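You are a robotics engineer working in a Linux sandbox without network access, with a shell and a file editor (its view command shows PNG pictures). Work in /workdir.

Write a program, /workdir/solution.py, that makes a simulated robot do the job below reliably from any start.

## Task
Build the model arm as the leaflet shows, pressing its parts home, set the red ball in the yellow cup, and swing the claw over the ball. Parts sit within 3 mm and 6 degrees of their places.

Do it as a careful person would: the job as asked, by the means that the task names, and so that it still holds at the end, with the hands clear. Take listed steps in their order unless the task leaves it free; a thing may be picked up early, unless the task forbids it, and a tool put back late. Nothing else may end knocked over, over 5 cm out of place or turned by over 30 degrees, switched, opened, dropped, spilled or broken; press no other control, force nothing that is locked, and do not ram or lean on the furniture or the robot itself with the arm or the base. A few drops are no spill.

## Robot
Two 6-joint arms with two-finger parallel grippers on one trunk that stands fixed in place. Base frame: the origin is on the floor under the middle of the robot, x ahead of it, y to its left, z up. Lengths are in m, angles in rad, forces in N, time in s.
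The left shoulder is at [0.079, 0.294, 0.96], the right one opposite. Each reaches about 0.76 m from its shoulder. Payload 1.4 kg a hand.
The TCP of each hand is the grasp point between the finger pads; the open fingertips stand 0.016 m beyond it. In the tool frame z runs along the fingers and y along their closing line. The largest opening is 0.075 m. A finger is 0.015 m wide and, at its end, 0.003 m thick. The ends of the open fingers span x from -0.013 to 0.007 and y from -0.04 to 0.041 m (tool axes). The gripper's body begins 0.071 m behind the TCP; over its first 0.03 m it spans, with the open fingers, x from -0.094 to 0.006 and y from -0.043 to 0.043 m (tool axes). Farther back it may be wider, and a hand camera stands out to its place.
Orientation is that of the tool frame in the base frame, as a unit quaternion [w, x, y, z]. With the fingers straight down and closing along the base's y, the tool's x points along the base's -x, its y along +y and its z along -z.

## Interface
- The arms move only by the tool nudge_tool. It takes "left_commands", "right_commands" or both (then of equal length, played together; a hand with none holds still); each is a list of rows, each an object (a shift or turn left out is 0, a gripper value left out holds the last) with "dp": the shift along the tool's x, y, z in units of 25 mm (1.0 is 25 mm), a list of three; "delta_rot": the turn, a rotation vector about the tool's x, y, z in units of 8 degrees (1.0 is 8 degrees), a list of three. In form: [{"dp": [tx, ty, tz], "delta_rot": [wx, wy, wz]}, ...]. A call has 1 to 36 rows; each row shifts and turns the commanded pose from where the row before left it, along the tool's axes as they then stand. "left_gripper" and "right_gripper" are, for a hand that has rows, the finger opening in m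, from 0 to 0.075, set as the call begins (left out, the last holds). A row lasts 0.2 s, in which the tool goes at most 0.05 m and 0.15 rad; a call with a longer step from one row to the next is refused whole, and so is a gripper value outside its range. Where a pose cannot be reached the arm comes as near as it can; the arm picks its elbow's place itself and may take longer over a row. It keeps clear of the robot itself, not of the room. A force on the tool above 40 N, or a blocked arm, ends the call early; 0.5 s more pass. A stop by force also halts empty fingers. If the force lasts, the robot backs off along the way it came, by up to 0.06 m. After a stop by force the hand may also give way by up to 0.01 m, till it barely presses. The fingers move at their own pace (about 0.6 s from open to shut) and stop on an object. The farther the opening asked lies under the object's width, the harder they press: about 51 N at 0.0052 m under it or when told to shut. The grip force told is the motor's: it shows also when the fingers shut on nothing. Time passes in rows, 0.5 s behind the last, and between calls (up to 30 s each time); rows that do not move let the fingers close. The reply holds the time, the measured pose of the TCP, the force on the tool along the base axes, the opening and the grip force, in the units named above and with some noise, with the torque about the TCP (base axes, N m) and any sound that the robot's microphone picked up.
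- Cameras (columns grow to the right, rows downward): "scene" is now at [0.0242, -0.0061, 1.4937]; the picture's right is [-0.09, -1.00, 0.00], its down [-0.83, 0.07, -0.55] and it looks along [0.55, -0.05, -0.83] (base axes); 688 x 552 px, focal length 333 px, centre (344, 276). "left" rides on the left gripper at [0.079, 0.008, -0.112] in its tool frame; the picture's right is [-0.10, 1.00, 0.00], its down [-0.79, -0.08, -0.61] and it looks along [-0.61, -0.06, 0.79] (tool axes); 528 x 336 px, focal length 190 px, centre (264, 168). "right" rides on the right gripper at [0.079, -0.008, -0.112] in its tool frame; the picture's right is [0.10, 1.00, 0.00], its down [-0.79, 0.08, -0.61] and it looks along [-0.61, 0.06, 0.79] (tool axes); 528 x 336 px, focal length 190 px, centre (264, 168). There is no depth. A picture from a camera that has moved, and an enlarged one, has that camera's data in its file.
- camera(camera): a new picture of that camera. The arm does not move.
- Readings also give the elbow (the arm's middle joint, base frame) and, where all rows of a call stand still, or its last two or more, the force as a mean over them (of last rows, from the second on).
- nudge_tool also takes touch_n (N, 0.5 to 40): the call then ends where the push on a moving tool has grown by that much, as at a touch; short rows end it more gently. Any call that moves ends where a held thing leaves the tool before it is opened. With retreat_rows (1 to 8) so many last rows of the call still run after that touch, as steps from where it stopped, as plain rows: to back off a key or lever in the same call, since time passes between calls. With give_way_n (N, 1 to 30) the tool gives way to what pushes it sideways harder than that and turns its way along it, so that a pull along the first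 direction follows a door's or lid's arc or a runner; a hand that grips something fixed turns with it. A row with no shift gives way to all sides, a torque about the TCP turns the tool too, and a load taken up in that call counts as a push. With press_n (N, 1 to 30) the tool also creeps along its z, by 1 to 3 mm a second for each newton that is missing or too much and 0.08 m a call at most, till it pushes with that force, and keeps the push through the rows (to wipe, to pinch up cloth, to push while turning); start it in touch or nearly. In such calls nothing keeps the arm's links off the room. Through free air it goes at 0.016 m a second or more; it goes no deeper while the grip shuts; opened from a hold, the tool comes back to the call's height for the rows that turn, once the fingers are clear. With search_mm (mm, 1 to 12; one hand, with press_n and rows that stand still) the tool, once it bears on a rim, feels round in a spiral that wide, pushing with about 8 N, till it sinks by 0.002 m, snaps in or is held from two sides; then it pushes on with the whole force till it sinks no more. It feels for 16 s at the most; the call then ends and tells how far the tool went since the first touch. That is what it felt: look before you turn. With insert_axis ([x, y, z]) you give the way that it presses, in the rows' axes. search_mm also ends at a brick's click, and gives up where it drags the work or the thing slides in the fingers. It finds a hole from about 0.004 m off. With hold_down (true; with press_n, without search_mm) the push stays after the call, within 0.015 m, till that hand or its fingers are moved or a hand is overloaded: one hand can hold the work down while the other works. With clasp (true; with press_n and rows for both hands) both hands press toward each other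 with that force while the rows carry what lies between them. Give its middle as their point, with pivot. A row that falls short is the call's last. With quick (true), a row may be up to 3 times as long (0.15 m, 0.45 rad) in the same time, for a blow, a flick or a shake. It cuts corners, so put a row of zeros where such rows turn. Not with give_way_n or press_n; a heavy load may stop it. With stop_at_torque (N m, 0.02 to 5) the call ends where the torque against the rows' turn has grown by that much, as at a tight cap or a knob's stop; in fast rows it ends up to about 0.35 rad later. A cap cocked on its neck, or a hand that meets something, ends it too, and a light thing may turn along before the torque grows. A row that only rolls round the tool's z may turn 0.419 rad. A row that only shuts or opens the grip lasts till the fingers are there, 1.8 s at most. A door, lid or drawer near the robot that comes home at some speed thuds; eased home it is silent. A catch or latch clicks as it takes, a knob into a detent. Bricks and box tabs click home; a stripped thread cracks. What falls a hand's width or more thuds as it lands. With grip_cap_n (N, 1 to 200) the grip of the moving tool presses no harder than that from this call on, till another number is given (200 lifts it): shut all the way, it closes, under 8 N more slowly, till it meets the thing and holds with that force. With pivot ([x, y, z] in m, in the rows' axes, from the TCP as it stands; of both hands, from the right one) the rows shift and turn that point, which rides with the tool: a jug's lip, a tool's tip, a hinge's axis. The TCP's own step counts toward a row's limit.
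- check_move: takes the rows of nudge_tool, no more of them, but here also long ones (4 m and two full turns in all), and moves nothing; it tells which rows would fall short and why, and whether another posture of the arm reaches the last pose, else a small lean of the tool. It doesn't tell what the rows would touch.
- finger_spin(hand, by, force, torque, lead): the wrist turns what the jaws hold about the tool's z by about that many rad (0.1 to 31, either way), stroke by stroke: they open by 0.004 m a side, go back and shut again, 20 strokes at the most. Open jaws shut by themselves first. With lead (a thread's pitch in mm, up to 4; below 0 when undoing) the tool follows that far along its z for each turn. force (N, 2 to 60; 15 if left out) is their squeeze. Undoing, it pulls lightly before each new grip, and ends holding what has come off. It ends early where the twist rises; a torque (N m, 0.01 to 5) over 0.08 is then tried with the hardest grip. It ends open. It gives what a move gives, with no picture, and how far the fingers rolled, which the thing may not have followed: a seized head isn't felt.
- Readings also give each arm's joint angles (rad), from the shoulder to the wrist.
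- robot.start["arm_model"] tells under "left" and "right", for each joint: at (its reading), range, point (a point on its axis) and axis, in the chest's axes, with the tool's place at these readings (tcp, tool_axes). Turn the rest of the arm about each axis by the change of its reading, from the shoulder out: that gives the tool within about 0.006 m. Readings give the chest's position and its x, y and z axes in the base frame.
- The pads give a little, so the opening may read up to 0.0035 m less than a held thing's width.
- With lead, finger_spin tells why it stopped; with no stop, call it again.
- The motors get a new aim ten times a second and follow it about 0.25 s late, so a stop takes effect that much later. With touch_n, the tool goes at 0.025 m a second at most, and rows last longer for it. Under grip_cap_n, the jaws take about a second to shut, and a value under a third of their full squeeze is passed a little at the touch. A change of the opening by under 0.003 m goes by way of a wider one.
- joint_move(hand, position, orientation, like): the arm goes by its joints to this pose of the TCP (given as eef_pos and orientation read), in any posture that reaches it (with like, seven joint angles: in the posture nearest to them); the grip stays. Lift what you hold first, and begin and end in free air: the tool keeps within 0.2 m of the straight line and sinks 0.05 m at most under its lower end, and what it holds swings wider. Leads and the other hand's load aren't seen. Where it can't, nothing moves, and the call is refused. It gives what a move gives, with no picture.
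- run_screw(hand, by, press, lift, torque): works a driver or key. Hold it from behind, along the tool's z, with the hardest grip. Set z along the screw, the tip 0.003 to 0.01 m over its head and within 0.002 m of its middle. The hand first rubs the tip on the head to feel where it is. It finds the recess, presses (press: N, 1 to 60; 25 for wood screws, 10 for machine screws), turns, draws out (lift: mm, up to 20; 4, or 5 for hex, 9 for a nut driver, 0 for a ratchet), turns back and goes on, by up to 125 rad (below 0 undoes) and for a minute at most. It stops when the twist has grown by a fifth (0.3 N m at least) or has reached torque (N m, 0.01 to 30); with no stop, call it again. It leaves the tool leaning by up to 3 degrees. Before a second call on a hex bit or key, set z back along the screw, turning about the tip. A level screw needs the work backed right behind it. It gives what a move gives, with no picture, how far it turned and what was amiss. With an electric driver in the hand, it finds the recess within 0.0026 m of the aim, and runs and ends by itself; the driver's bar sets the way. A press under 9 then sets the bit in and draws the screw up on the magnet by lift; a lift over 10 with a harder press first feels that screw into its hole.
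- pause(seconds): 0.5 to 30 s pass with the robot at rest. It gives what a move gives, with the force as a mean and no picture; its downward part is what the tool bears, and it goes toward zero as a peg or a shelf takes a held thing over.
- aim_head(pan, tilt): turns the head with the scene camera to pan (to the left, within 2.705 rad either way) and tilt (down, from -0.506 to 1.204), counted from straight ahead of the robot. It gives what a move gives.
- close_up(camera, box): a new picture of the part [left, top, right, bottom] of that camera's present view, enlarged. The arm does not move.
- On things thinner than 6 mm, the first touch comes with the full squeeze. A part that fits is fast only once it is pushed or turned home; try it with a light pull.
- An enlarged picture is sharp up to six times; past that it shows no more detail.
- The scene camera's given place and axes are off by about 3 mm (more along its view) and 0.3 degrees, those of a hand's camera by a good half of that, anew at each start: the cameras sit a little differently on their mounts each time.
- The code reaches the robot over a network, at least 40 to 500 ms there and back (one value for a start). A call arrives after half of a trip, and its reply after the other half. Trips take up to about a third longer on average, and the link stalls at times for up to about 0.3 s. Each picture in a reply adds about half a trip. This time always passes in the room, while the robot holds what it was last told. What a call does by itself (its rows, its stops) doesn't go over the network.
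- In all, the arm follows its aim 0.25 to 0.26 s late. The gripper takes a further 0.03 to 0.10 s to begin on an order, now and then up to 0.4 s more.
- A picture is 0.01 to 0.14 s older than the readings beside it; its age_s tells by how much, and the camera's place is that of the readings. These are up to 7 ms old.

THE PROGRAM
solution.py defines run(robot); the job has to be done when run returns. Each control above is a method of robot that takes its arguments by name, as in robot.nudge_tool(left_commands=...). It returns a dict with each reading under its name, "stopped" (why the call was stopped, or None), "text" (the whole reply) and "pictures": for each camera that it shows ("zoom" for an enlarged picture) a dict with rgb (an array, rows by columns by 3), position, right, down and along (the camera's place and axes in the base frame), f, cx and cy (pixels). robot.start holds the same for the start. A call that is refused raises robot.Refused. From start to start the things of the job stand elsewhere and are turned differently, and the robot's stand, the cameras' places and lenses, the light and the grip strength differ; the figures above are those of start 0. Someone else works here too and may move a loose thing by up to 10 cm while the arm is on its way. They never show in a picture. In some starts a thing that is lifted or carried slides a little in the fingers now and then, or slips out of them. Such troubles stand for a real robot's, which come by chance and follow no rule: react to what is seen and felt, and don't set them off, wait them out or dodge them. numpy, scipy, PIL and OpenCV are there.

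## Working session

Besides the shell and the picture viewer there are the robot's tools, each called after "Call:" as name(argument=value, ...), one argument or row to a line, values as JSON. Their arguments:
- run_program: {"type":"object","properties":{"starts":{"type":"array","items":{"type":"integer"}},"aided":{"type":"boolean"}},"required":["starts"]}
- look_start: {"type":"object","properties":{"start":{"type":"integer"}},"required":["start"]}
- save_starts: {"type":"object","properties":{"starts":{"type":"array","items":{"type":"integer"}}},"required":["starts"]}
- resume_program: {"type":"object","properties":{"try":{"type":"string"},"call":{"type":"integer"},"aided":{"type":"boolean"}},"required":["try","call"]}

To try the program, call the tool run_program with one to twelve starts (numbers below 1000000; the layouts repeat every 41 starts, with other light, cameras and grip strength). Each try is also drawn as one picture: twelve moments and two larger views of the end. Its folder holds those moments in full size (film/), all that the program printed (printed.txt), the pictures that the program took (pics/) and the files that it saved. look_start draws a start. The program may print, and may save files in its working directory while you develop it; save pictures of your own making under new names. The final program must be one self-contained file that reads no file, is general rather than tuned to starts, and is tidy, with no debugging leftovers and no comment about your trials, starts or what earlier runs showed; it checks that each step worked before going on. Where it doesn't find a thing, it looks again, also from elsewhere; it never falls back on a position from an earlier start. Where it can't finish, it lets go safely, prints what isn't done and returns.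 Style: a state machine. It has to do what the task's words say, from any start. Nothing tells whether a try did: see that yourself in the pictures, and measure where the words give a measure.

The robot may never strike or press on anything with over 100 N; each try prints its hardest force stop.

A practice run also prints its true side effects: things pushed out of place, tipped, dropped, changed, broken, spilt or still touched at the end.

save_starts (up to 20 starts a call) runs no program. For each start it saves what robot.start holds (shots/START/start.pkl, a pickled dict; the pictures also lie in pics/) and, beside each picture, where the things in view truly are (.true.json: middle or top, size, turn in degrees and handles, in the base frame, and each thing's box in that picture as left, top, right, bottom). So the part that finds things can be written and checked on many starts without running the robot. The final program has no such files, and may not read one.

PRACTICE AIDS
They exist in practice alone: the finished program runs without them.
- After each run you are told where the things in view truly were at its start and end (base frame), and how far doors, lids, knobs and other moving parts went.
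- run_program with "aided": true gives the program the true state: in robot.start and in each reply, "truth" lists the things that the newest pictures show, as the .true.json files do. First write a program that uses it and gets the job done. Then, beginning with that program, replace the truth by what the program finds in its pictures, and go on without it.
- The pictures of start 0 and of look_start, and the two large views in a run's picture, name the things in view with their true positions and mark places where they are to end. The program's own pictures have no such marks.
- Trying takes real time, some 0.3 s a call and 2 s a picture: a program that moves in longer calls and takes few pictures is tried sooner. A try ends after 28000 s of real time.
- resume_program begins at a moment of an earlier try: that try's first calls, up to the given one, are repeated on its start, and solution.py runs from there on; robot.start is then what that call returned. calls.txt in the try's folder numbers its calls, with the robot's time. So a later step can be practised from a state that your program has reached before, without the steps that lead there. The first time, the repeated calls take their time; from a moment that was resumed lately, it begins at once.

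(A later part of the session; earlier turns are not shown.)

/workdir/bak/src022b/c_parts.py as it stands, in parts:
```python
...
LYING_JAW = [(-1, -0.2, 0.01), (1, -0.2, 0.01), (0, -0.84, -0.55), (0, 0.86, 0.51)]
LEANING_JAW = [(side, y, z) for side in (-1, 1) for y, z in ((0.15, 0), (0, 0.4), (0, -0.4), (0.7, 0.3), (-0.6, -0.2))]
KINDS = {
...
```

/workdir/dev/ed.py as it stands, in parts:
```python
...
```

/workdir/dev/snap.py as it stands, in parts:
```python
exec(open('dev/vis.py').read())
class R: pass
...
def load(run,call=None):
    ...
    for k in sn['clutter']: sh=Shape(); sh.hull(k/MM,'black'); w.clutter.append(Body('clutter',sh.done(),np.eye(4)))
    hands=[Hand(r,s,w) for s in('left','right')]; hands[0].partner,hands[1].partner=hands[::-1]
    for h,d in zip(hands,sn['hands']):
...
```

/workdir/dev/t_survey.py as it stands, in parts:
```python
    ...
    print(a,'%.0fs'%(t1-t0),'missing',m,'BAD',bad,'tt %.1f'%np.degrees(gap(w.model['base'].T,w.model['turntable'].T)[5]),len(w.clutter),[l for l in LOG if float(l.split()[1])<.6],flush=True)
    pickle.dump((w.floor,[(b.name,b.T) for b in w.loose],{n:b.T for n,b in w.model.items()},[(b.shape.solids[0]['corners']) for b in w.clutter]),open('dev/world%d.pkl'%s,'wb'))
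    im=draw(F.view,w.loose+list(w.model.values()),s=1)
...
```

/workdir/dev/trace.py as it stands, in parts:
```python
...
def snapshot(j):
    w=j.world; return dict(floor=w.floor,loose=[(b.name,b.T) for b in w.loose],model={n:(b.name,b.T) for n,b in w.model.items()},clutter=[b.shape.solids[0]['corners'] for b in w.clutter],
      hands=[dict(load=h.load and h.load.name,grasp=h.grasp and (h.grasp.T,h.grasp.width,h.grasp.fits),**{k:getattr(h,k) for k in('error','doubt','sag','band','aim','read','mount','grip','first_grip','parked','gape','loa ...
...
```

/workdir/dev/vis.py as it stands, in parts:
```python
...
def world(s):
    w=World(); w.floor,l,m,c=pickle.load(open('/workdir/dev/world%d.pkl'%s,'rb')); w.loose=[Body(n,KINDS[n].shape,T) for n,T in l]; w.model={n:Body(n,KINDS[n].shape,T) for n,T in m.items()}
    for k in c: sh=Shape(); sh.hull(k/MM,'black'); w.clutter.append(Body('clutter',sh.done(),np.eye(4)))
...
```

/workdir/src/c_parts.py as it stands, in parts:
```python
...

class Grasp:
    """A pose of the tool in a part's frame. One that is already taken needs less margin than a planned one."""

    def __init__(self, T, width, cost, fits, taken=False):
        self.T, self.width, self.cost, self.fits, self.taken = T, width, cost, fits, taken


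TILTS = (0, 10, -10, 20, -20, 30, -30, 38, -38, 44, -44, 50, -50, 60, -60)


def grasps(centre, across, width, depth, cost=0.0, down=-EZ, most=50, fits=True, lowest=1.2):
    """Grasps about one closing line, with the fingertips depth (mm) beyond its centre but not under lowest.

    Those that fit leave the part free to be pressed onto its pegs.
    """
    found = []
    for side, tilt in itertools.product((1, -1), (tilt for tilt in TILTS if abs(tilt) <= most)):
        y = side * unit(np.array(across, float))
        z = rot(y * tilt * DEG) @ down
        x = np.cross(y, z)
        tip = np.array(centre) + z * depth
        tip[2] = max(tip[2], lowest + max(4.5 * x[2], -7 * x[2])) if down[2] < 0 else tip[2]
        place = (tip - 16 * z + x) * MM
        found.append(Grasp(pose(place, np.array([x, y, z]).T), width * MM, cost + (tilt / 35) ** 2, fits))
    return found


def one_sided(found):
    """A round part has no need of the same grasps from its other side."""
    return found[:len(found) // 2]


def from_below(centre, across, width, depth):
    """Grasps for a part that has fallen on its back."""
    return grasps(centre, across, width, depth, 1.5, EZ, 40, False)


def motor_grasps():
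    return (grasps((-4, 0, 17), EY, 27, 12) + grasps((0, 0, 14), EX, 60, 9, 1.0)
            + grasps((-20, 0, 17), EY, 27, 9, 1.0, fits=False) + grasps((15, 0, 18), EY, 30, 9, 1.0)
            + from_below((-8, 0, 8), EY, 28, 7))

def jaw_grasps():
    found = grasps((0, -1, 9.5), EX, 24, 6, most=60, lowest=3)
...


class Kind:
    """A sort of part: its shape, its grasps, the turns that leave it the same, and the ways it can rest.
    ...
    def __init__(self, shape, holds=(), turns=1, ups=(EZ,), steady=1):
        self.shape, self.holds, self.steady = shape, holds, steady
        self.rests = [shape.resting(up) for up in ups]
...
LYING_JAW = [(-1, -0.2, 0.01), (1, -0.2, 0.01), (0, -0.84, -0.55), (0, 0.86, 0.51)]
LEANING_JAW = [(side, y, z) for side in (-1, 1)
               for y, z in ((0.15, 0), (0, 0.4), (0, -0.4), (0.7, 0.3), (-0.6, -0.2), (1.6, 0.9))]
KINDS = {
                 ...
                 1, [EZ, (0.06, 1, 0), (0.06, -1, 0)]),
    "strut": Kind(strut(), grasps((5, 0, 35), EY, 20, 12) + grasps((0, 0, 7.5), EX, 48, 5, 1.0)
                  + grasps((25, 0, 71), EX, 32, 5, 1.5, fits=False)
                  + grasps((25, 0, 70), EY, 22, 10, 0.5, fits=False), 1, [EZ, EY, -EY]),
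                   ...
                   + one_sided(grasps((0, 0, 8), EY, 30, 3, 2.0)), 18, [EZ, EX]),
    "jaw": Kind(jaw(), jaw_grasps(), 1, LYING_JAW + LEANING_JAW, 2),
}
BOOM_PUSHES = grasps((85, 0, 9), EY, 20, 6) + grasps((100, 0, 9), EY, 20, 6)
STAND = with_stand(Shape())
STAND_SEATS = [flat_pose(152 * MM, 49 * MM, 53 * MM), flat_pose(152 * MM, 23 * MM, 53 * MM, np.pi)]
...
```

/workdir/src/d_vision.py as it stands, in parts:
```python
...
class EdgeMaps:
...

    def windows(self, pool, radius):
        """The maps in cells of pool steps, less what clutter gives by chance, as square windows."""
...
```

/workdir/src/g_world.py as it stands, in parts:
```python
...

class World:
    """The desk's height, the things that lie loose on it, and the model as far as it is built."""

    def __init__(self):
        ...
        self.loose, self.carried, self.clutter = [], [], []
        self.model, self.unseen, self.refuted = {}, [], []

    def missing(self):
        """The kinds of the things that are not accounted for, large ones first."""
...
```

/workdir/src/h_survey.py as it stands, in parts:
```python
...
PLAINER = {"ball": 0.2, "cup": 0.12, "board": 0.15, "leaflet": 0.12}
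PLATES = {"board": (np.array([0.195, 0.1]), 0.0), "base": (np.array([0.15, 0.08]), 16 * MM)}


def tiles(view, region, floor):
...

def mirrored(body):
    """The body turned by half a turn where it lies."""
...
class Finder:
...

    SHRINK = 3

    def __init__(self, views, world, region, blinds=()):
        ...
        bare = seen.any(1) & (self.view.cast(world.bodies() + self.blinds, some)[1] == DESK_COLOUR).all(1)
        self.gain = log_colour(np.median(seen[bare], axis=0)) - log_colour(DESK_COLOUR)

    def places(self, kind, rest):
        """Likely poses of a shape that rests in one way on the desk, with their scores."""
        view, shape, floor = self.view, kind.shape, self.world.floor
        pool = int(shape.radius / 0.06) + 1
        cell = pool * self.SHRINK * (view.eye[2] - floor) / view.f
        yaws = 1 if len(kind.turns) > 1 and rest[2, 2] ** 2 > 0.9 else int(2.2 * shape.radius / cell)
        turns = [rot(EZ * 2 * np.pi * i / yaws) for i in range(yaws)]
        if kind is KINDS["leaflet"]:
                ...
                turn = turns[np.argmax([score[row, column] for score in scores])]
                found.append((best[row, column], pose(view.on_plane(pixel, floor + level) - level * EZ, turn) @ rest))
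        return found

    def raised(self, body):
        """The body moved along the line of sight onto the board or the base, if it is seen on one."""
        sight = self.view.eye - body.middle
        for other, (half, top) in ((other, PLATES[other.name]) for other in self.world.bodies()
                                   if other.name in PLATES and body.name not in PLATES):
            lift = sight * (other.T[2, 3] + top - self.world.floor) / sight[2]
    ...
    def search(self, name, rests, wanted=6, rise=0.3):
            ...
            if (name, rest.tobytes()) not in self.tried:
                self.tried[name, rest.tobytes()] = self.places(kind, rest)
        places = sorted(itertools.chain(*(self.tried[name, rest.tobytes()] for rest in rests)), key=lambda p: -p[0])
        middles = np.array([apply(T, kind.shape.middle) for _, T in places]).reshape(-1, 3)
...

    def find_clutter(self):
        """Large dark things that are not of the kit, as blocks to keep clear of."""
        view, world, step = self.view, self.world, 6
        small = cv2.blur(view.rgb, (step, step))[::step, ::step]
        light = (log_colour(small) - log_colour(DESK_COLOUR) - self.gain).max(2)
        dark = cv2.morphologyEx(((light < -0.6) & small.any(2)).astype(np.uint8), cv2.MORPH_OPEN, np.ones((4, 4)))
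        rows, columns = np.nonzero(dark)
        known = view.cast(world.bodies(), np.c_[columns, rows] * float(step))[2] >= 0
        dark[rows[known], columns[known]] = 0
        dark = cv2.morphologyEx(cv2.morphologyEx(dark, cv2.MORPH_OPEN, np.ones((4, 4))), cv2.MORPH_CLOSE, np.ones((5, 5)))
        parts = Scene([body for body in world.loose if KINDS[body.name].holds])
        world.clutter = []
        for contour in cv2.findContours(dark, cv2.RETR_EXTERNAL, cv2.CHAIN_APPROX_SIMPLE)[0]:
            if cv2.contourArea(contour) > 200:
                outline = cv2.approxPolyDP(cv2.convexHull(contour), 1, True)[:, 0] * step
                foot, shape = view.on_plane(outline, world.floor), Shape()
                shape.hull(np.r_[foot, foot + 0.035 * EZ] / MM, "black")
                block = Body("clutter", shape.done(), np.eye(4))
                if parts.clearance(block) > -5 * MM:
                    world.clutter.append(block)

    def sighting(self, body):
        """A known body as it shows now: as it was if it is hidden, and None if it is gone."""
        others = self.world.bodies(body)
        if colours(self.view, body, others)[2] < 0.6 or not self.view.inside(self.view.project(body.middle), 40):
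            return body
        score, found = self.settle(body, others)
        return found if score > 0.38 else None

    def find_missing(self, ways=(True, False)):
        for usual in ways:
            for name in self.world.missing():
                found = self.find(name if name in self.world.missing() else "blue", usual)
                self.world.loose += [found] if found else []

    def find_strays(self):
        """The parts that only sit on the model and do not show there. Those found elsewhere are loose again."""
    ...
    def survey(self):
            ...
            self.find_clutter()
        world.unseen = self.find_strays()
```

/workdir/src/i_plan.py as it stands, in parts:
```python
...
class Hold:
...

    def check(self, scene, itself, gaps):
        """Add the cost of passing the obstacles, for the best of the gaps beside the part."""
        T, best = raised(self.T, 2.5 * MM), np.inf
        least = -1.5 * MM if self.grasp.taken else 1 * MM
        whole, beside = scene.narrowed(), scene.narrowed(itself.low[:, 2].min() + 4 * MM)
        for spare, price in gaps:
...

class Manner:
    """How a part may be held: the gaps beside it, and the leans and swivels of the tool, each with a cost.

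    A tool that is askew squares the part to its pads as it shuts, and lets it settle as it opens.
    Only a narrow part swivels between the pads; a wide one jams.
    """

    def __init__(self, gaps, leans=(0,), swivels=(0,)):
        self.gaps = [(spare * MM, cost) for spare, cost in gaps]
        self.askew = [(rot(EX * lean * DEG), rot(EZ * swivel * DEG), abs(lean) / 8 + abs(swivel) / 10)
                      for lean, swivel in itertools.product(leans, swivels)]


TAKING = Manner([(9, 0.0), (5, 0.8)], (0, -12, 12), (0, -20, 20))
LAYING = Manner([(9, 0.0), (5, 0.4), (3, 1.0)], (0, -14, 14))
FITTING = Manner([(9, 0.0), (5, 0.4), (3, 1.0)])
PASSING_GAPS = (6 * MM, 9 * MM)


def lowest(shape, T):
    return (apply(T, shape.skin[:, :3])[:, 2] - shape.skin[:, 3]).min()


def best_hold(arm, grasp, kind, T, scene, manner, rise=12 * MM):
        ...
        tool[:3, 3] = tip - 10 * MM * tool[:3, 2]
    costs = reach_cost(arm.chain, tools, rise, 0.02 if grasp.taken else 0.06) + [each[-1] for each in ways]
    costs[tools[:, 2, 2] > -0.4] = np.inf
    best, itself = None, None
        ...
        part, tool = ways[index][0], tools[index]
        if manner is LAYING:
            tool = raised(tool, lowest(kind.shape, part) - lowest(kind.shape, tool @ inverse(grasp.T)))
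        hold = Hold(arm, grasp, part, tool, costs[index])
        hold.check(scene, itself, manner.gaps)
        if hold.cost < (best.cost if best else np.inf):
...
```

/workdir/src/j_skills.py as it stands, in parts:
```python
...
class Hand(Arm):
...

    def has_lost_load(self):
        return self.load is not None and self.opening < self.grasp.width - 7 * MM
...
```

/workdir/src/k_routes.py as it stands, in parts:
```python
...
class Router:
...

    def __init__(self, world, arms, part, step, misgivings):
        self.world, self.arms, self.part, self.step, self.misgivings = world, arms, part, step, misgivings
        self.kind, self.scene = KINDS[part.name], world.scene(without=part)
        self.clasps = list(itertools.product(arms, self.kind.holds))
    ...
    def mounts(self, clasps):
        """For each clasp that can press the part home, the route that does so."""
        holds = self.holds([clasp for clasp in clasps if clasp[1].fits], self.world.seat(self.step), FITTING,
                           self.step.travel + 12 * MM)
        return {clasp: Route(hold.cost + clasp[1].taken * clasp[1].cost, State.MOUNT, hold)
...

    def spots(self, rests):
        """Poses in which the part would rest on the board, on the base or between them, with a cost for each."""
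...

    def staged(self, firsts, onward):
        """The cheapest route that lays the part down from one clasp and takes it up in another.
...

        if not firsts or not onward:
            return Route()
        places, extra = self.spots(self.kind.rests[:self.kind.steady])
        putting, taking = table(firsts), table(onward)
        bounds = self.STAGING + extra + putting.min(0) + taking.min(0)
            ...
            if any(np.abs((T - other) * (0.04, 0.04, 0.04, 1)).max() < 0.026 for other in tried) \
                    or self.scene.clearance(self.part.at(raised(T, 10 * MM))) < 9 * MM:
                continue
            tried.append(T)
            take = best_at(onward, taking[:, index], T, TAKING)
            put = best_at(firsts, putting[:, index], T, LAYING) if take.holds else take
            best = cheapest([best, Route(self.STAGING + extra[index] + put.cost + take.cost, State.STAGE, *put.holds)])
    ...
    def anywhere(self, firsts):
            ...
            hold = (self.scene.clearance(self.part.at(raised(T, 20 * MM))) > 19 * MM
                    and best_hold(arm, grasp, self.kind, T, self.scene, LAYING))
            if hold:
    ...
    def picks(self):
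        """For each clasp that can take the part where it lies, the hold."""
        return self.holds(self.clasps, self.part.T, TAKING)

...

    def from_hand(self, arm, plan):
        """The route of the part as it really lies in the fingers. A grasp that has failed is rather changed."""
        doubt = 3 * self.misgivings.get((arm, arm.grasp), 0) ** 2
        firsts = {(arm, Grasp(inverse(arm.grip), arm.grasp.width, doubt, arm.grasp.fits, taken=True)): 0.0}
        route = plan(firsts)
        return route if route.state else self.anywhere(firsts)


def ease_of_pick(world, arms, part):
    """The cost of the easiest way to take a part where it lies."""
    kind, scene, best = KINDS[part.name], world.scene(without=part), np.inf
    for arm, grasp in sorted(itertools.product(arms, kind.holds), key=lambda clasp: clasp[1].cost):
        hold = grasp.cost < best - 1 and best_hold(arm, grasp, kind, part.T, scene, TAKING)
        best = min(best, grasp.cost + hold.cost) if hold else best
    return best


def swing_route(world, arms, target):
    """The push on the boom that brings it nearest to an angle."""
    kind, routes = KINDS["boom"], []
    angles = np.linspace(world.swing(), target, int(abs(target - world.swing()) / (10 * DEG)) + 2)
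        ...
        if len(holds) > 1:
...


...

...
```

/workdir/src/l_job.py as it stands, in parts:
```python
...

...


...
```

View /tmp/m.png

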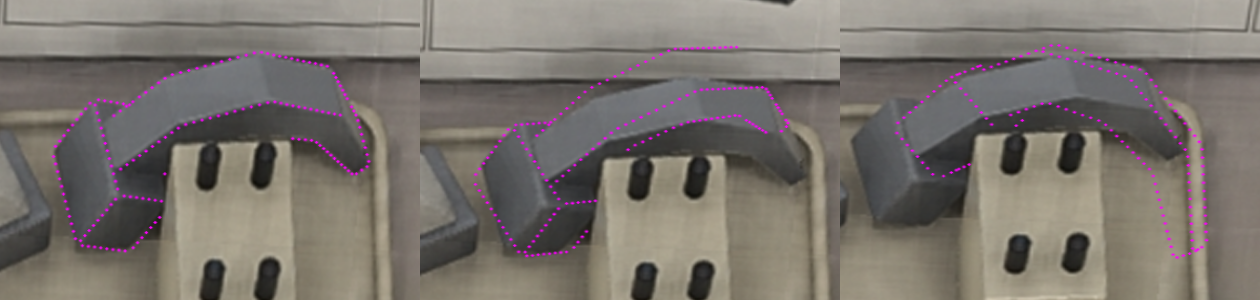

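```bash
cd /workdir; export OMP_NUM_THREADS=1 OPENBLAS_NUM_THREADS=1; cat > /tmp/e.py <<'E'
exec(open('dev/ed.py').read())
sub('src/d_vision.py','''    def windows(self, pool, radius):''','''    def mute(self, outline):
        """Take out the edges that an outline accounts for."""
        directions = np.rint(np.arctan2(outline.normals[:, 1], outline.normals[:, 0]) * 8 / np.pi).astype(int)
        masks = np.ones((8, *self.edges.shape[1:]), np.uint8)
        for pixel, normal, direction in zip(outline.pixels / self.shrink, outline.normals, directions):
            ends = np.rint([pixel + way * normal[::-1] * (2, -2) for way in (1, -1)]).astype(int).tolist()
            for index in range(direction - 1, direction + 2):
                cv2.line(masks[index % 8], *ends, 0, 2)
        self.edges *= np.tile(masks, (3, 1, 1))
        self.pooled = {}

    def windows(self, pool, radius):''')
sub('src/h_survey.py','''        for usual in ways:
            for name in self.world.missing():
''','''        for usual in ways:
            if not usual and self.world.missing():
                self.maps.mute(Outline(self.view, self.world.bodies(), most=6000))
                self.tried = {}
            for name in self.world.missing():
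''')
sub('src/c_parts.py','''LEANING_JAW = [(side, y, z) for side in (-1, 1)
               for y, z in ((0.15, 0), (0, 0.4), (0, -0.4), (0.7, 0.3), (-0.6, -0.2), (1.6, 0.9))]''',
'''LEANING_JAW = [(side, y, z) for side in (-1, 1) for y, z in ((0.15, 0), (0, 0.4), (0, -0.4), (0.7, 0.3), (-0.6, -0.2))]''')
E
python3 /tmp/e.py; cat > /tmp/a.py <<'E'
import sys; sys.argv=['x']
exec(open('dev/t_survey.py').read())
for s,name,c in ((6,'jaw',(.515,-.086,.756)),(2,'blue',(.727,.216,.75))):
    w=world(s); w.loose=[b for b in w.loose if not(s==6 and b.name=='jaw' and b.middle[1]>0)]; F=Finder(tiles_of('runs/022_start%d'%s),w,DESK); known=w.bodies(); kind=KINDS[name]
    _st=Finder.settle; SC=[]
    def st(b,*a,**k):
        r=_st(F,b,*a,**k); SC.append((round(r[0],2),len(SC),(r[1].middle*1000).round(),r[1].T[2,:3].round(1))); return r
    F.settle=st; LOG.clear(); t=time.time(); F.find_missing([False]); print(LOG,w.missing(),'%.0fs'%(time.time()-t)); print(sorted(SC,key=lambda x:-x[0])[:4])
    P=sorted([p for k,v in F.tried.items() if k[0]==name for p in v],key=lambda p:-p[0]); print(len(P),[(i,round(float(p[0]),2),p[1][2,:3].round(1)) for i,p in enumerate(P) if norm((apply(p[1],kind.shape.middle)-c)[:2])<.015][:6])
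    from collections import Counter
    print(Counter(tuple((p[1][:2,3]*20).round()*50) for p in P[:600]).most_common(12))
E
time python3 /tmp/a.py | sed 's/np.float64//g; s/array//g'
```

```text
['jaw+ 0.28', 'jaw+ 0.48'] ['jaw'] 47s
[((0.55), 31, ([526.,  58., 761.]), ([0.6, 0.7, 0.4])), ((0.51), 76, ([526.,  66., 761.]), ([-0.6,  0.8,  0.2])), ((0.34), 81, ([695., 280., 763.]), ([ 0.3, -0.8, -0.6])), ((0.31), 35, ([ 655., -298.,  756.]), ([-0.8,  0.6,  0.2]))]
12150 [(1078, 0.24, ([0. , 0.9, 0.5])), (2260, 0.22, ([ 0.9,  0. , -0.4])), (3584, 0.2, ([0.8, 0.6, 0.2])), (4177, 0.19, ([-0.8,  0.6,  0.2])), (4734, 0.19, ([-0.9,  0. ,  0.4])), (4801, 0.19, ([ 1. , -0.2,  0. ]))]
[(((400.0), (-600.0)), 43), (((350.0), (-600.0)), 36), (((600.0), (300.0)), 29), (((350.0), (-650.0)), 20), (((650.0), (300.0)), 20), (((650.0), (250.0)), 18), (((650.0), (0.0)), 15), (((450.0), (-600.0)), 14), (((650.0), (350.0)), 14), (((300.0), (-600.0)), 13), (((600.0), (400.0)), 13), (((600.0), (350.0)), 12)]
['blue+ 0.38', 'blue+ 0.38'] ['blue'] 37s
[((0.38), 0, ([292., 431., 744.]), ([ 0.1,  0. , -1. ])), ((0.38), 14, ([292., 431., 744.]), ([ 0.1,  0. , -1. ])), ((0.35), 48, ([732., 217., 741.]), ([ 0., -0.,  1.])), ((0.35), 65, ([ 746., -616.,  744.]), ([-0.1,  0.7,  0.7]))]
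6524 [(10, 0.44, ([0.2, 0. , 1. ])), (32, 0.39, ([-0.2,  0. ,  1. ])), (89, 0.35, ([0., 0., 1.])), (180, 0.33, ([ 0.,  0., -1.])), (239, 0.32, ([0., 0., 1.])), (245, 0.32, ([ 0. , -0.2,  1. ]))]
[(((350.0), (50.0)), 45), (((350.0), (-50.0)), 34), (((450.0), (-600.0)), 30), (((450.0), (-650.0)), 29), (((350.0), (0.0)), 28), (((350.0), (-100.0)), 26), (((500.0), (-600.0)), 24), (((400.0), (-100.0)), 19), (((550.0), (-100.0)), 19), (((600.0), (-100.0)), 19), (((350.0), (-300.0)), 18), (((300.0), (450.0)), 14)]
real	1m36.629s
user	1m36.108s
sys	0m0.345s
```

```bash
cd /workdir; export OMP_NUM_THREADS=1 OPENBLAS_NUM_THREADS=1; cat > /tmp/e.py <<'E'
exec(open('dev/ed.py').read())
sub('src/h_survey.py','''    SHRINK = 3
''','''    SHRINK, COARSE = 3, 6
''')
sub('src/h_survey.py','''        self.gain = log_colour(np.median(seen[bare], axis=0)) - log_colour(DESK_COLOUR)
''','''        self.gain = log_colour(np.median(seen[bare], axis=0)) - log_colour(DESK_COLOUR)
        self.small = cv2.blur(self.view.rgb, (self.COARSE,) * 2)[::self.COARSE, ::self.COARSE].copy()
        self.oddness = np.abs(log_colour(self.small) - log_colour(cv2.medianBlur(self.small, 31))).max(2)

    def cells(self, points):
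        """Rows and columns of points in the small picture."""
        cells = np.rint(self.view.project(points) / self.COARSE).astype(int)
        return tuple(np.clip(cells[:, ::-1], 0, np.array(self.oddness.shape) - 1).T)
''')
sub('src/h_survey.py','''                found.append((best[row, column], pose(view.on_plane(pixel, floor + level) - level * EZ, turn) @ rest))
        return found
''','''                found.append((best[row, column], pose(view.on_plane(pixel, floor + level) - level * EZ, turn) @ rest))
        return found

    def stands_out(self, shape, T):
        """How much a small shape at a pose differs in colour from what is round it."""
        cores = apply(T, [solid["middle"] for solid in shape.solids])
        return 0.3 + np.minimum(self.oddness[self.cells(cores)] / 0.4, 0.7).mean() if shape.radius < 0.06 else 1.0
''')
sub('src/h_survey.py','''                self.tried[name, rest.tobytes()] = self.places(kind, rest)
''','''                self.tried[name, rest.tobytes()] = [(score * self.stands_out(kind.shape, T), T)
                                                    for score, T in self.places(kind, rest)]
''')
between_('src/h_survey.py','    def find_clutter(self):','    def sighting(','''    def find_clutter(self):
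        """Large dark things that are not of the kit, as blocks to keep clear of."""
        view, world, step = self.view, self.world, self.COARSE
        light = (log_colour(self.small) - log_colour(DESK_COLOUR) - self.gain).max(2)
        dark = opened((light < -0.6) & self.small.any(2), 4)
        rows, columns = np.nonzero(dark)
        known = view.cast(world.bodies(), np.c_[columns, rows] * float(step))[2] >= 0
        dark[rows[known], columns[known]] = 0
        dark = cv2.morphologyEx(opened(dark, 4), cv2.MORPH_CLOSE, np.ones((5, 5)))
        parts = Scene([body for body in world.loose if KINDS[body.name].holds])
        world.clutter = []
        for contour in cv2.findContours(dark, cv2.RETR_EXTERNAL, cv2.CHAIN_APPROX_SIMPLE)[0]:
            if cv2.contourArea(contour) > 200:
                outline = cv2.approxPolyDP(cv2.convexHull(contour), 1, True)[:, 0] * step
                foot, shape = view.on_plane(outline, world.floor), Shape()
                shape.hull(np.r_[foot, foot + 0.035 * EZ] / MM, "black")
                block = Body("clutter", shape.done(), np.eye(4))
                if parts.clearance(block) > -5 * MM:
                    world.clutter.append(block)

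    def find_bare_desk(self):
        """Map the plain stretches of the desk that adjoin the board and the base."""
        world = self.world
        light = log_colour(self.small) - log_colour(DESK_COLOUR) - self.gain
        plain = (np.abs(light).max(2) < 0.3) & (cv2.morphologyEx(light.mean(2), cv2.MORPH_GRADIENT, np.ones((3, 3))) < 0.1)
        points = np.c_[DESK_GRID.reshape(-1, 2), np.full(DESK_GRID[..., 0].size, world.floor)]
        plain = opened(plain[self.cells(points)].reshape(DESK_GRID.shape[:2]), 5)
        rims = np.concatenate([rim(body, 0.03) for body in world.bodies() if body.name in PLATES])
        plain[DESK_GRID[..., 0] < rims[:, 0].min() + 0.03] = 0
        near = paint(np.zeros_like(plain), rims, 1)
        patches = cv2.connectedComponents(plain)[1]
        world.bare = np.isin(patches, patches[(near & plain) > 0])

''')
sub('src/h_survey.py','''        world.unseen = self.find_strays()
''','''        self.find_bare_desk()
        world.unseen = self.find_strays()
''')
sub('src/h_survey.py','''PLATES = {"board": (np.array([0.195, 0.1]), 0.0), "base": (np.array([0.15, 0.08]), 16 * MM)}

''','''
''')
sub('src/h_survey.py','''def mirrored(body):''','''def opened(mask, size):
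    """A mask without its parts that are narrower than size."""
    return cv2.morphologyEx(mask.astype(np.uint8), cv2.MORPH_OPEN, np.ones((size, size)))


def mirrored(body):''')
sub('src/g_world.py','''class World:
''','''DESK, CELL = (0.24, 0.76, -0.66, 0.44), 4 * MM
DESK_GRID = np.stack(np.meshgrid(np.arange(*DESK[:2], CELL), np.arange(*DESK[2:], CELL), indexing="ij"), -1)
PLATES = {"board": (np.array([0.195, 0.1]), 0.0), "base": (np.array([0.15, 0.08]), 16 * MM)}


def desk_cells(points):
    """Rows and columns of points in a map of the desk."""
    return np.rint((points[..., :2] - DESK_GRID[0, 0]) / CELL).astype(np.int32)


def paint(chart, points, value):
    """Fill the hull of some points in a map of the desk."""
    return cv2.fillConvexPoly(chart, cv2.convexHull(desk_cells(points)[:, ::-1].copy()), value)


def rim(plate, margin):
    """The corners of the board or the base, with a margin."""
    x, y = PLATES[plate.name][0] + margin
    return apply(plate.T, np.c_[rectangle(-x, x, -y, y), np.zeros(4)])


class World:
''')
sub('src/g_world.py','''        self.model, self.unseen, self.refuted = {}, [], []
''','''        self.model, self.unseen, self.refuted = {}, [], []
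        self.bare = np.zeros(DESK_GRID.shape[:2], bool)
''')
sub('src/l_job.py','''DESK = (0.24, 0.76, -0.66, 0.44)


''','')
s=open('dev/t_survey.py').read().replace("for b in w.clutter]),open(","for b in w.clutter],w.bare),open("); open('dev/t_survey.py','w').write(s)
s=open('dev/vis.py').read().replace("w.floor,l,m,c=pickle.load(open('/workdir/dev/world%d.pkl'%s,'rb'));","w.floor,l,m,c,*e=pickle.load(open('/workdir/dev/world%d.pkl'%s,'rb')); w.bare=e[0] if e else w.bare;"); open('dev/vis.py','w').write(s)
s=open('dev/trace.py').read().replace("return dict(floor=w.floor,","return dict(floor=w.floor,bare=np.packbits(w.bare),"); open('dev/trace.py','w').write(s)
s=open('dev/snap.py').read().replace("    hands=[Hand","    w.bare=np.unpackbits(sn['bare'])[:w.bare.size].reshape(w.bare.shape)>0 if 'bare' in sn else world(n).bare\n    hands=[Hand"); open('dev/snap.py','w').write(s)
E
python3 /tmp/e.py; time python3 /tmp/a.py | sed 's/np.float64//g; s/array//g' | grep -v '^\[(((' | cut -c1-330
```

```text
['jaw+ 0.28', 'jaw+ 0.62'] [] 50s
[((0.63), 61, ([526.,  40., 761.]), ([0.6, 0.8, 0.3])), ((0.62), 36, ([515., -86., 756.]), ([0. , 0.9, 0.5])), ((0.55), 21, ([526.,  58., 761.]), ([0.6, 0.7, 0.4])), ((0.53), 80, ([527.,  38., 762.]), ([-0.6,  0.7,  0.3]))]
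12150 [(455, 0.23, ([0. , 0.9, 0.5])), (1561, 0.19, ([ 0.9,  0. , -0.4])), (3459, 0.16, ([1. , 0.1, 0. ])), (4258, 0.15, ([-0.9,  0. ,  0.4])), (4356, 0.15, ([-0.9,  0. ,  0.4])), (4377, 0.15, ([-0.9,  0. ,  0.4]))]
['blue+ 0.38', 'blue+ 0.38'] ['blue'] 33s
[((0.38), 0, ([292., 431., 744.]), ([ 0.1,  0. , -1. ])), ((0.38), 14, ([292., 431., 744.]), ([ 0.1,  0. , -1. ])), ((0.37), 42, ([697., 291., 744.]), ([-0.1, -0.6, -0.8])), ((0.35), 32, ([732., 217., 741.]), ([ 0., -0.,  1.]))]
6524 [(23, 0.4, ([0.2, 0. , 1. ])), (67, 0.34, ([0., 0., 1.])), (133, 0.31, ([-0.2,  0. ,  1. ])), (153, 0.3, ([ 0.,  0., -1.])), (176, 0.29, ([0., 0., 1.])), (179, 0.29, ([0.2, 0. , 1. ]))]
real	1m35.095s
user	1m34.048s
sys	0m0.596s
```

```bash
cd /workdir; export OMP_NUM_THREADS=1 OPENBLAS_NUM_THREADS=1; L=$(cat dev/survey_runs.txt | sed 's/022_start19//'); (nohup python3 dev/t_survey.py $L > /tmp/s1.txt 2>&1 &) ; sleep 3; cat > /tmp/e.py <<'E'
exec(open('dev/ed.py').read())
f='src/c_parts.py'
between_(f,'class Grasp:','def one_sided(','''class Grasp:
    """A pose of the tool in a part's frame. One that is already taken needs less margin than a planned one.

    The part is free to be pressed onto its pegs if the grasp fits; it may swivel by play (degrees) as the pads meet it.
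    """

    def __init__(self, T, width, cost, fits, taken=False, play=1.0):
        self.T, self.width, self.cost, self.fits, self.taken, self.play = T, width, cost, fits, taken, play

    def pinched(self, shape, slip=0.0):
        """From where to where along the closing line the pads meet a shape, if the tool is off by slip."""
        x, y, z = apply(inverse(self.T), shape.skin[:, :3]).T
        depth, back, front, _ = np.array(FINGER_SECTIONS[::-1]).T * MM
        radius = shape.skin[:, 3]
        met = ((z - radius < depth[-1]) & (np.abs(y) - radius < self.width / 2 + 12 * MM)
               & (x + slip + radius > np.interp(z, depth, back)) & (x + slip - radius < np.interp(z, depth, front)))
        return np.array([(y - radius)[met].min(initial=0), (y + radius)[met].max(initial=0)])

    def is_sure(self, shape):
        """Tells if the pads meet the shape where they are meant to, and nothing else before."""
        return all(np.abs(self.pinched(shape, slip)).max() < self.width / 2 + 2 * MM for slip in (-2 * MM, 2 * MM))


TILTS = (0, 10, -10, 20, -20, 30, -30, 38, -38, 44, -44, 50, -50, 60, -60)


def grasps(centre, across, width, depth, cost=0.0, down=-EZ, most=50, fits=True, lowest=1.2):
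    """Grasps about one closing line, with the fingertips depth (mm) beyond its centre but not under lowest."""
    found = []
    for side, tilt in itertools.product((1, -1), (tilt for tilt in TILTS if abs(tilt) <= most)):
        y = side * unit(np.array(across, float))
        z = rot(y * tilt * DEG) @ down
        x = np.cross(y, z)
        tip = np.array(centre) + z * depth
        tip[2] = max(tip[2], lowest + max(4.5 * x[2], -7 * x[2])) if down[2] == -1 else tip[2]
        place = (tip - 16 * z + x) * MM
        found.append(Grasp(pose(place, np.array([x, y, z]).T), width * MM, cost + (tilt / 35) ** 2, fits))
    return found


''')
between_(f,'def jaw_grasps():','class Kind:','''def jaw_grasps(shape):
    """By the block or the back of the hook from outside, and across either for a jaw that lies on its side."""
    found = grasps((0, -1, 9.5), EX, 24, 6, most=60, lowest=3)
    for side in (1, -1):
        found += grasps((0, -1, 8), EZ, 16, -3, 1.0, side * EX, 44, False)
    for i in (1, 2, 3):
        outside, inside = (np.c_[[0, 0], edge[i:i + 2]] for edge in (JAW_OUTSIDE, JAW_INSIDE))
        middle = (outside.mean(0) + inside.mean(0)) / 2
        outward = np.cross(EX, unit(outside[1] - outside[0] + inside[1] - inside[0]))
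        found += grasps(middle, EX, 12, 6, 2.5, -outward, 50, i == 1) if i < 3 else []
        for side in (1, -1):
            swivels = [grasps(middle, rot(EX * swivel * DEG) @ outward, 12, 6.5 - i, (0.0, 0.3, 1.2)[i - 1],
                              side * EX, 50, False) for swivel in range(-15, 16, 3)]
            for alike in zip(*swivels):
                grasp = min(alike, key=lambda grasp: np.ptp(grasp.pinched(shape)))
                span = grasp.pinched(shape)
                grasp.T, grasp.width, grasp.play = grasp.T @ pose(EY * span.mean()), np.ptp(span), 5.0
                found += [grasp] if grasp.width < 15 * MM else []
    return found


''')
sub(f,"self.shape, self.holds, self.steady = shape, holds, steady","self.shape, self.holds, self.steady = shape, [grasp for grasp in holds if grasp.is_sure(shape)], steady")
sub(f,'"jaw": Kind(jaw(), jaw_grasps(), 1,','"jaw": Kind(jaw(), jaw_grasps(jaw()), 1,')
sub(f,'''grasps((5, 0, 35), EY, 20, 12) + grasps((0, 0, 7.5), EX, 48, 5, 1.0)
                  + grasps((25, 0, 71), EX, 32, 5, 1.5, fits=False)''','''grasps((5, 0, 35), EY, 20, 12) + grasps((25, 0, 71), EX, 32, 5, 1.5, fits=False)''')
sub(f,'''BOOM_PUSHES = grasps((85, 0, 9), EY, 20, 6) + grasps((100, 0, 9), EY, 20, 6)
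''','''BOOM_PUSHES = [grasp for x in (100, 82) for lean in np.array([0, 18, -18, 32, -32, 44, -44]) * DEG
               for grasp in grasps((x, 0, 8), rot(EX * lean) @ EY, 20 * np.cos(lean) + 16 * abs(np.sin(lean)),
                                   5 + 10 * abs(lean), (lean / 0.6) ** 2, rot(EX * lean) @ -EZ, 44)]
''')
f='src/i_plan.py'
sub(f,'''    def check(self, scene, itself, gaps):
        """Add the cost of passing the obstacles, for the best of the gaps beside the part."""
        T, best = raised(self.T, 2.5 * MM), np.inf
        least = -1.5 * MM if self.grasp.taken else 1 * MM
''','''    def check(self, scene, itself, gaps, least):
        """Add the cost of passing the obstacles, for the best of the gaps beside the part."""
        T, best = raised(self.T, 2.5 * MM), np.inf
''')
between_(f,'class Manner:','def lowest(','''class Manner:
    """How a part may be held: the gaps beside it, and the leans and swivels of the tool, each with a cost.

    A tool that is askew squares the part to its pads as it shuts, and lets it settle as it opens.
    Only a narrow part swivels between the pads; a wide one jams. A bold manner does with less margin.
    """

    def __init__(self, gaps, leans=(0,), swivels=(0,), bold=False):
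        self.gaps, self.bold = [(spare * MM, cost) for spare, cost in gaps], bold
        self.askew = [(rot(EX * lean * DEG), rot(EZ * swivel * DEG), abs(lean) / 8 + abs(swivel) / 10)
                      for lean, swivel in itertools.product(leans, swivels)]


GAPS = [(9, 0.0), (5, 0.4), (3, 1.0)]
TAKING = {False: Manner([(9, 0.0), (5, 0.8)], (0, -12, 12), (0, -20, 20)),
          True: Manner(GAPS, (0, -12, 12, -22, 22), (0, -12, 12, -24, 24, -34, 34), True)}
LAYING = {bold: Manner(GAPS, (0, -14, 14), bold=bold) for bold in (False, True)}
FITTING = {bold: Manner(GAPS, bold=bold) for bold in (False, True)}
PASSING_GAPS = (6 * MM, 9 * MM)


''')
sub(f,'''    costs = reach_cost(arm.chain, tools, rise, 0.02 if grasp.taken else 0.06) + [each[-1] for each in ways]
''','''    least_room, least_gap = (0.02, -1.5 * MM) if grasp.taken or manner.bold else (0.06, 1 * MM)
    costs = reach_cost(arm.chain, tools, rise, least_room) + [each[-1] for each in ways]
''')
sub(f,"if manner is LAYING:","if manner is LAYING[manner.bold]:")
sub(f,"hold.check(scene, itself, manner.gaps)","hold.check(scene, itself, manner.gaps, least_gap)")
f='src/k_routes.py'
sub(f,'''    def __init__(self, world, arms, part, step, misgivings):
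        self.world, self.arms, self.part, self.step, self.misgivings = world, arms, part, step, misgivings
''','''    def __init__(self, world, arms, part, step, misgivings, bold=False):
        self.world, self.arms, self.part, self.step, self.misgivings = world, arms, part, step, misgivings
        self.bold = bold
''')
sub(f,"self.world.seat(self.step), FITTING,\n                           self.step.travel + 12 * MM)","self.world.seat(self.step),\n                           FITTING[self.bold], self.step.travel + 12 * MM)")
between_(f,'    def spots(self, rests):','    def staged(','''    def ground(self):
        """Maps of the desk: the height of what would bear the part, and the distance from things in its way."""
        world = self.world
        plates = [body for body in world.bodies() if body.name in PLATES]
        heights = np.where(world.bare, world.floor, 0.0)
        paint(heights, np.concatenate([rim(plate, 0) for plate in plates]), world.floor)
        for plate in plates:
            paint(heights, rim(plate, 3 * MM), 0.0)
            paint(heights, rim(plate, -4 * MM), plate.T[2, 3] + PLATES[plate.name][1])
        free = np.ones(heights.shape, np.uint8)
        for points, low, high in zip(self.scene.skins, self.scene.low, self.scene.high):
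            if low[2] < world.floor + 0.05 and high[2] > world.floor + 9 * MM and norm(high - low) < 0.33:
                paint(free, np.concatenate([points[:, :3] + points[:, 3:] * way for way in (EX, -EX, EY, -EY)]), 0)
        level = cv2.morphologyEx(heights, cv2.MORPH_GRADIENT, np.ones((3, 3))) == 0
        return heights * level, cv2.distanceTransform(free, cv2.DIST_L2, 3) * CELL

    def spots(self, rests):
        """Poses in which the part would rest on the board, on the base or on bare desk, with a cost for each."""
        heights, room = self.ground()
        board = next((body.T for body in self.world.loose if body.name == "board"), self.world.model["base"].T)
        stride, turn = (3, 10) if self.kind.shape.radius > 0.1 else (5, 20 * len(self.kind.turns))
        grid = DESK_GRID[8:-24:stride, 50:-10:stride].reshape(-1, 2)
        places, costs = [], []
        for rest, yaw in itertools.product(rests, yaw_of(board) + np.arange(0, 360, turn) * DEG):
            feet = skin(self.part.at(flat_pose(0, 0, 0, yaw) @ rest))
            feet = np.unique(np.rint(feet[feet[:, 2] < 0.03, :2] / (2 * CELL)), axis=0) * 2 * CELL
            cells = tuple(np.clip(desk_cells(grid[:, None] + feet), 0, np.array(room.shape) - 1).T)
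            low, high, spare = heights[cells].min(0), heights[cells].max(0), room[cells].min(0)
            good = (low > 0) & (high == low) & (spare > 4 * MM)
            places += [flat_pose(*xy, z, yaw) @ rest for xy, z in zip(grid[good], low[good])]
            costs += list(30 * np.abs(low[good] - board[2, 3]) + np.maximum(1 - spare[good] / 0.045, 0))
        return np.reshape(places, (-1, 4, 4)), np.array(costs)

''')
sub(f,'''        if not firsts or not onward:
            return Route()
        places, extra = self.spots(self.kind.rests[:self.kind.steady])
''','''        if not firsts or not onward:
            return Route()
        places, extra = self.spots(self.kind.rests[:self.kind.steady])
''')
sub(f,"or self.scene.clearance(self.part.at(raised(T, 10 * MM))) < 9 * MM:","or self.scene.clearance(self.part.at(raised(T, 10 * MM))) < (4 if self.bold else 8) * MM:")
sub(f,"taking[:, index], T, TAKING)","taking[:, index], T, TAKING[False])")
sub(f,"putting[:, index], T, LAYING)","putting[:, index], T, LAYING[self.bold])")
sub(f,"T, self.scene, LAYING))","T, self.scene, LAYING[True]))")
sub(f,"self.holds(self.clasps, self.part.T, TAKING)","self.holds(self.clasps, self.part.T, TAKING[self.bold])")
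between_(f,'    def from_hand(self, arm, plan):',None,'''    def from_hand(self, arm, plan):
        """The route of the part as it really lies in the fingers.

        A grasp that has failed is rather changed, and a part that does not show in the hand is just put down.
        """
        doubt = 3 * self.misgivings.get((arm, arm.grasp), 0) ** 2
        firsts = {(arm, Grasp(inverse(arm.grip), arm.grasp.width, doubt, arm.grasp.fits, taken=True)): 0.0}
        route = plan(firsts) if arm.sees_load() else Route()
        if not route.state and arm.sees_load():
            self.bold = True
            route = plan(firsts)
        if route.cost < 30:
            return route
        down = self.anywhere(firsts)
        return down if down.state else route


SWINGS = np.array([54, 42, 31, 20]) * DEG


def ease_of_pick(world, arms, part):
    """The cost of the easiest way to take a part where it lies, with the claw swung wherever that helps."""
    kind, best = KINDS[part.name], np.inf
    for each in [world] + [world.imagined(swing=angle) for angle in SWINGS[-2:] if "boom" in world.model]:
        scene = each.scene(without=part)
        for arm, grasp in sorted(itertools.product(arms, kind.holds), key=lambda clasp: clasp[1].cost):
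            hold = grasp.cost < best - 1 and best_hold(arm, grasp, kind, part.T, scene, TAKING[False])
            best = min(best, grasp.cost + hold.cost) if hold else best
    return best


def swing_route(world, arms, target, misgivings):
    """The push on the boom that brings it nearest to an angle."""
    kind, best = KINDS["boom"], Route()
    angles = np.linspace(world.swing(), target, int(abs(target - world.swing()) / (10 * DEG)) + 2)
    worlds = [world.imagined(swing=angle) for angle in angles]
    scenes = [each.scene(without=each.model["boom"]) for each in worlds]
    for arm, grasp in sorted(itertools.product(arms, BOOM_PUSHES), key=lambda clasp: clasp[1].cost):
        price = grasp.cost + misgivings.get((arm, grasp), 0) + misgivings.get((arm, grasp.width), 0)
        holds = (best_hold(arm, grasp, kind, each.model["boom"].T, scene, FITTING[False])
                 for each, scene in zip(worlds, scenes))
        holds = list(itertools.takewhile(bool, holds)) if price < best.cost else []
        if len(holds) > 1:
            holds[0].gape = min(hold.gape for hold in holds)
            cost = price + max(hold.cost for hold in holds) + 2 * (len(angles) - len(holds))
            best = cheapest([best, Route(cost, State.SWING, holds[0], angle=angles[len(holds) - 1])])
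    return best


def fetching(world, arms, misgivings, bold):
    """The part for the next step that is easiest to bring there, and its route.

    The route is a swing of the claw if that makes it much easier; the claw stays well away from the cup.
    """
    def easiest(world):
        routers = [Router(world, arms, part, step, misgivings, bold) for part in world.loose if part.name == step.kind]
        return min(((router.part, router.from_rest(router.picks(), router.onward)) for router in routers),
                   key=lambda pair: pair[1].cost)

    step = world.to_do()[0]
    part, route = easiest(world)
    if "boom" in world.model and route.cost > 4:
        costs = {angle: easiest(world.imagined(swing=angle))[1].cost + abs(angle - world.swing())
                 for angle in SWINGS if abs(angle - world.swing()) > 6 * DEG}
        for angle in sorted(costs, key=costs.get):
            swing = swing_route(world, arms, angle, misgivings) if costs[angle] < route.cost - 1.2 else Route()
            if swing.angle == angle or (swing.state and not route.state):
                return part, Route(costs[angle], swing.state, *swing.holds, angle=swing.angle)
    return part, route


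def next_route(world, arms, misgivings):
    """The part to be moved next, and its route."""
    steps = world.to_do()

    def early(part):
        """A part that the next step would bury is first laid aside."""
        index = max(i for i, step in enumerate(steps) if step.kind == part.name)
        return Router(world.imagined(steps[:index]), arms, part, steps[index], misgivings)

    for arm in arms:
        if arm.load:
            router = Router(world, arms, arm.load, steps[0], misgivings)
            if arm.load.name == steps[0].kind:
                return arm.load, router.from_hand(arm, router.onward)
            router = early(arm.load)
            return arm.load, router.from_hand(arm, router.aside)
    after = world.imagined(steps[:1])
    for part in world.loose:
        if KINDS[part.name].holds and part.name != steps[0].kind:
            later = ease_of_pick(after, arms, part) if norm(part.middle - world.seat(steps[0])[:3, 3]) < 0.3 else 0
            if later > 4 and later > ease_of_pick(world, arms, part) + 2:
                router = early(part)
                route = router.from_rest(Router(world, arms, part, steps[0], misgivings).picks(), router.aside)
                if route.state:
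                    return part, route
    part, route = fetching(world, arms, misgivings, False)
    if route.cost > 16:
        bolder = fetching(world, arms, misgivings, True)
        return bolder if bolder[1].cost < route.cost - 4 else (part, route)
    return part, route
''')
sub('src/l_job.py',"swing_route(world, self.hands, 0.0)","swing_route(world, self.hands, 0.0, self.misgivings)")
f='src/j_skills.py'
sub(f,'''    def has_lost_load(self):''','''    def sees_load(self):
        return self.load_match >= 0.25

    def has_lost_load(self):''')
E
python3 /tmp/e.py; cat > /tmp/a.py <<'E'
__name__='x'
exec(open('dev/snap.py').read())
print({k:len(v.holds) for k,v in KINDS.items() if v.holds})
from collections import Counter
print(sorted(Counter((round(g.width*1000),g.fits,g.play) for g in KINDS['jaw'].holds).items()))
for run in ('022_start0','022_start12','022_start18:413','022_start7','022_start2'):
    run,_,c=run.partition(':'); w,arms=load(run,int(c) if c else None); t=time.time(); p,r=next_route(w,arms,{}); print(run,p.name,r.state,'%.1f'%r.cost,r.angle and r.angle/DEG,[desc(h) for h in r.holds],'%.0fs'%(time.time()-t),flush=True)
E
time python3 /tmp/a.py
```

```text
{'ball': 13, 'cup': 22, 'controller': 96, 'boom': 93, 'strut': 78, 'orange': 122, 'blue': 122, 'green': 122, 'weight': 26, 'jaw': 238}
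[((6, False, 5.0), 6), ((7, False, 5.0), 24), ((8, False, 5.0), 6), ((10, False, 5.0), 26), ((11, False, 5.0), 16), ((12, False, 1.0), 26), ((12, False, 5.0), 20), ((12, True, 1.0), 26), ((13, False, 5.0), 6), ((14, False, 5.0), 8), ((15, False, 5.0), 2), ((16, False, 1.0), 42), ((24, True, 1.0), 30)]
022_start0 jaw State.SWING 2.6 31.0 ['R(540,-163,133)t34/g42 c0.1'] 16s
022_start12 jaw State.SWING 8.7 20.0 ['R(570,-176,136)t34/g42 c0.1'] 8s
022_start18 jaw State.SWING 8.0 31.0 ['R(555,-214,134)t27/g42 c0.1'] 26s
022_start7 boom State.PICK 4.5 None ['L(368,185,3)t0/g38 c0.3'] 2s
022_start2 blue State.PICK 15.9 None ['L(724,217,-5)t42/g36L c8.8'] 2s
real	0m55.913s
user	0m50.580s
sys	0m4.440s
```

```bash
cd /workdir; export OMP_NUM_THREADS=1 OPENBLAS_NUM_THREADS=1; grep -E '^(==|!!|  world)|look_over.*n[0-9]+ at' runs/022_start2/log.txt | grep -v RECOVER | sed 's/world.*missing/missing/; s/miss \[.*//; s/travel<//' | cut -c1-100 | head -34 | paste - - ; cat /tmp/s1.txt | sed 's/_start/:/; s/missing \[\] //; s/BAD \[\] //' | tr -d "'" | cut -c1-120 | paste - - -
```

```text
== 0 call 0 BEGIN  	== 0 call 3 SURVEY  
  missing ['blue'] swing 54.9	== 0 call 12 SEARCH  
   40 r look_over<search n23 at [483.9 -69.5 938.9] 	   76 r park<look_over n24 at [ 204.8 -594.4  964.5] 
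   82 l look_over<search n21 at [494.7 189.  938.1] 	   118 l park<look_over n20 at [200.6 597.5 964.3] 
   123 r look_over<search n18 at [ 487.2 -264.9  936.8] 	   155 r look_over<search n11 at [ 476.6 -477.2  938.5] 
   186 r park<look_over n15 at [ 206.9 -596.2  962.4] 	   191 l look_over<search n15 at [510.7 379.8 935.7] 
  missing ['blue'] swing 54.9	== 191 call 56 PICK cup R(550,60,5)t30/g58 c0.4 route 1.5
== 245 call 70 MOUNT cup R(514,-408,16)t30/g58 c0.1 route 0.1	== 266 call 85 INSPECT  
!! Trouble: the blue motor is not to be found	== 270 call 88 SURVEY  
  missing ['blue'] swing 55.0	== 273 call 99 SEARCH  
   310 r look_over<search n22 at [483.6 -75.6 935.2] 	   346 r park<look_over n22 at [ 211.6 -592.   954.9] 
   352 l look_over<search n22 at [491.3 187.9 936.3] 	   388 l park<look_over n22 at [203.7 600.9 963.1] 
   394 r look_over<search n22 at [ 492.2 -265.9  935.8] 	   427 r look_over<search n11 at [ 475.5 -469.7  935.7] 
   458 r park<look_over n22 at [ 213.2 -591.5  957.3] 	   462 l look_over<search n17 at [509.9 383.6 936.1] 
  missing ['blue'] swing 55.0	!! Trouble: the blue motor is not to be found
== 492 call 143 SURVEY  	  missing ['blue'] swing 54.9
== 496 call 154 SEARCH  	   534 r look_over<search n24 at [480.7 -70.2 936.5] 
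022:0 27s tt 55.1 3 []	020:1 43s tt 55.1 3 [gree 0.51]	
```

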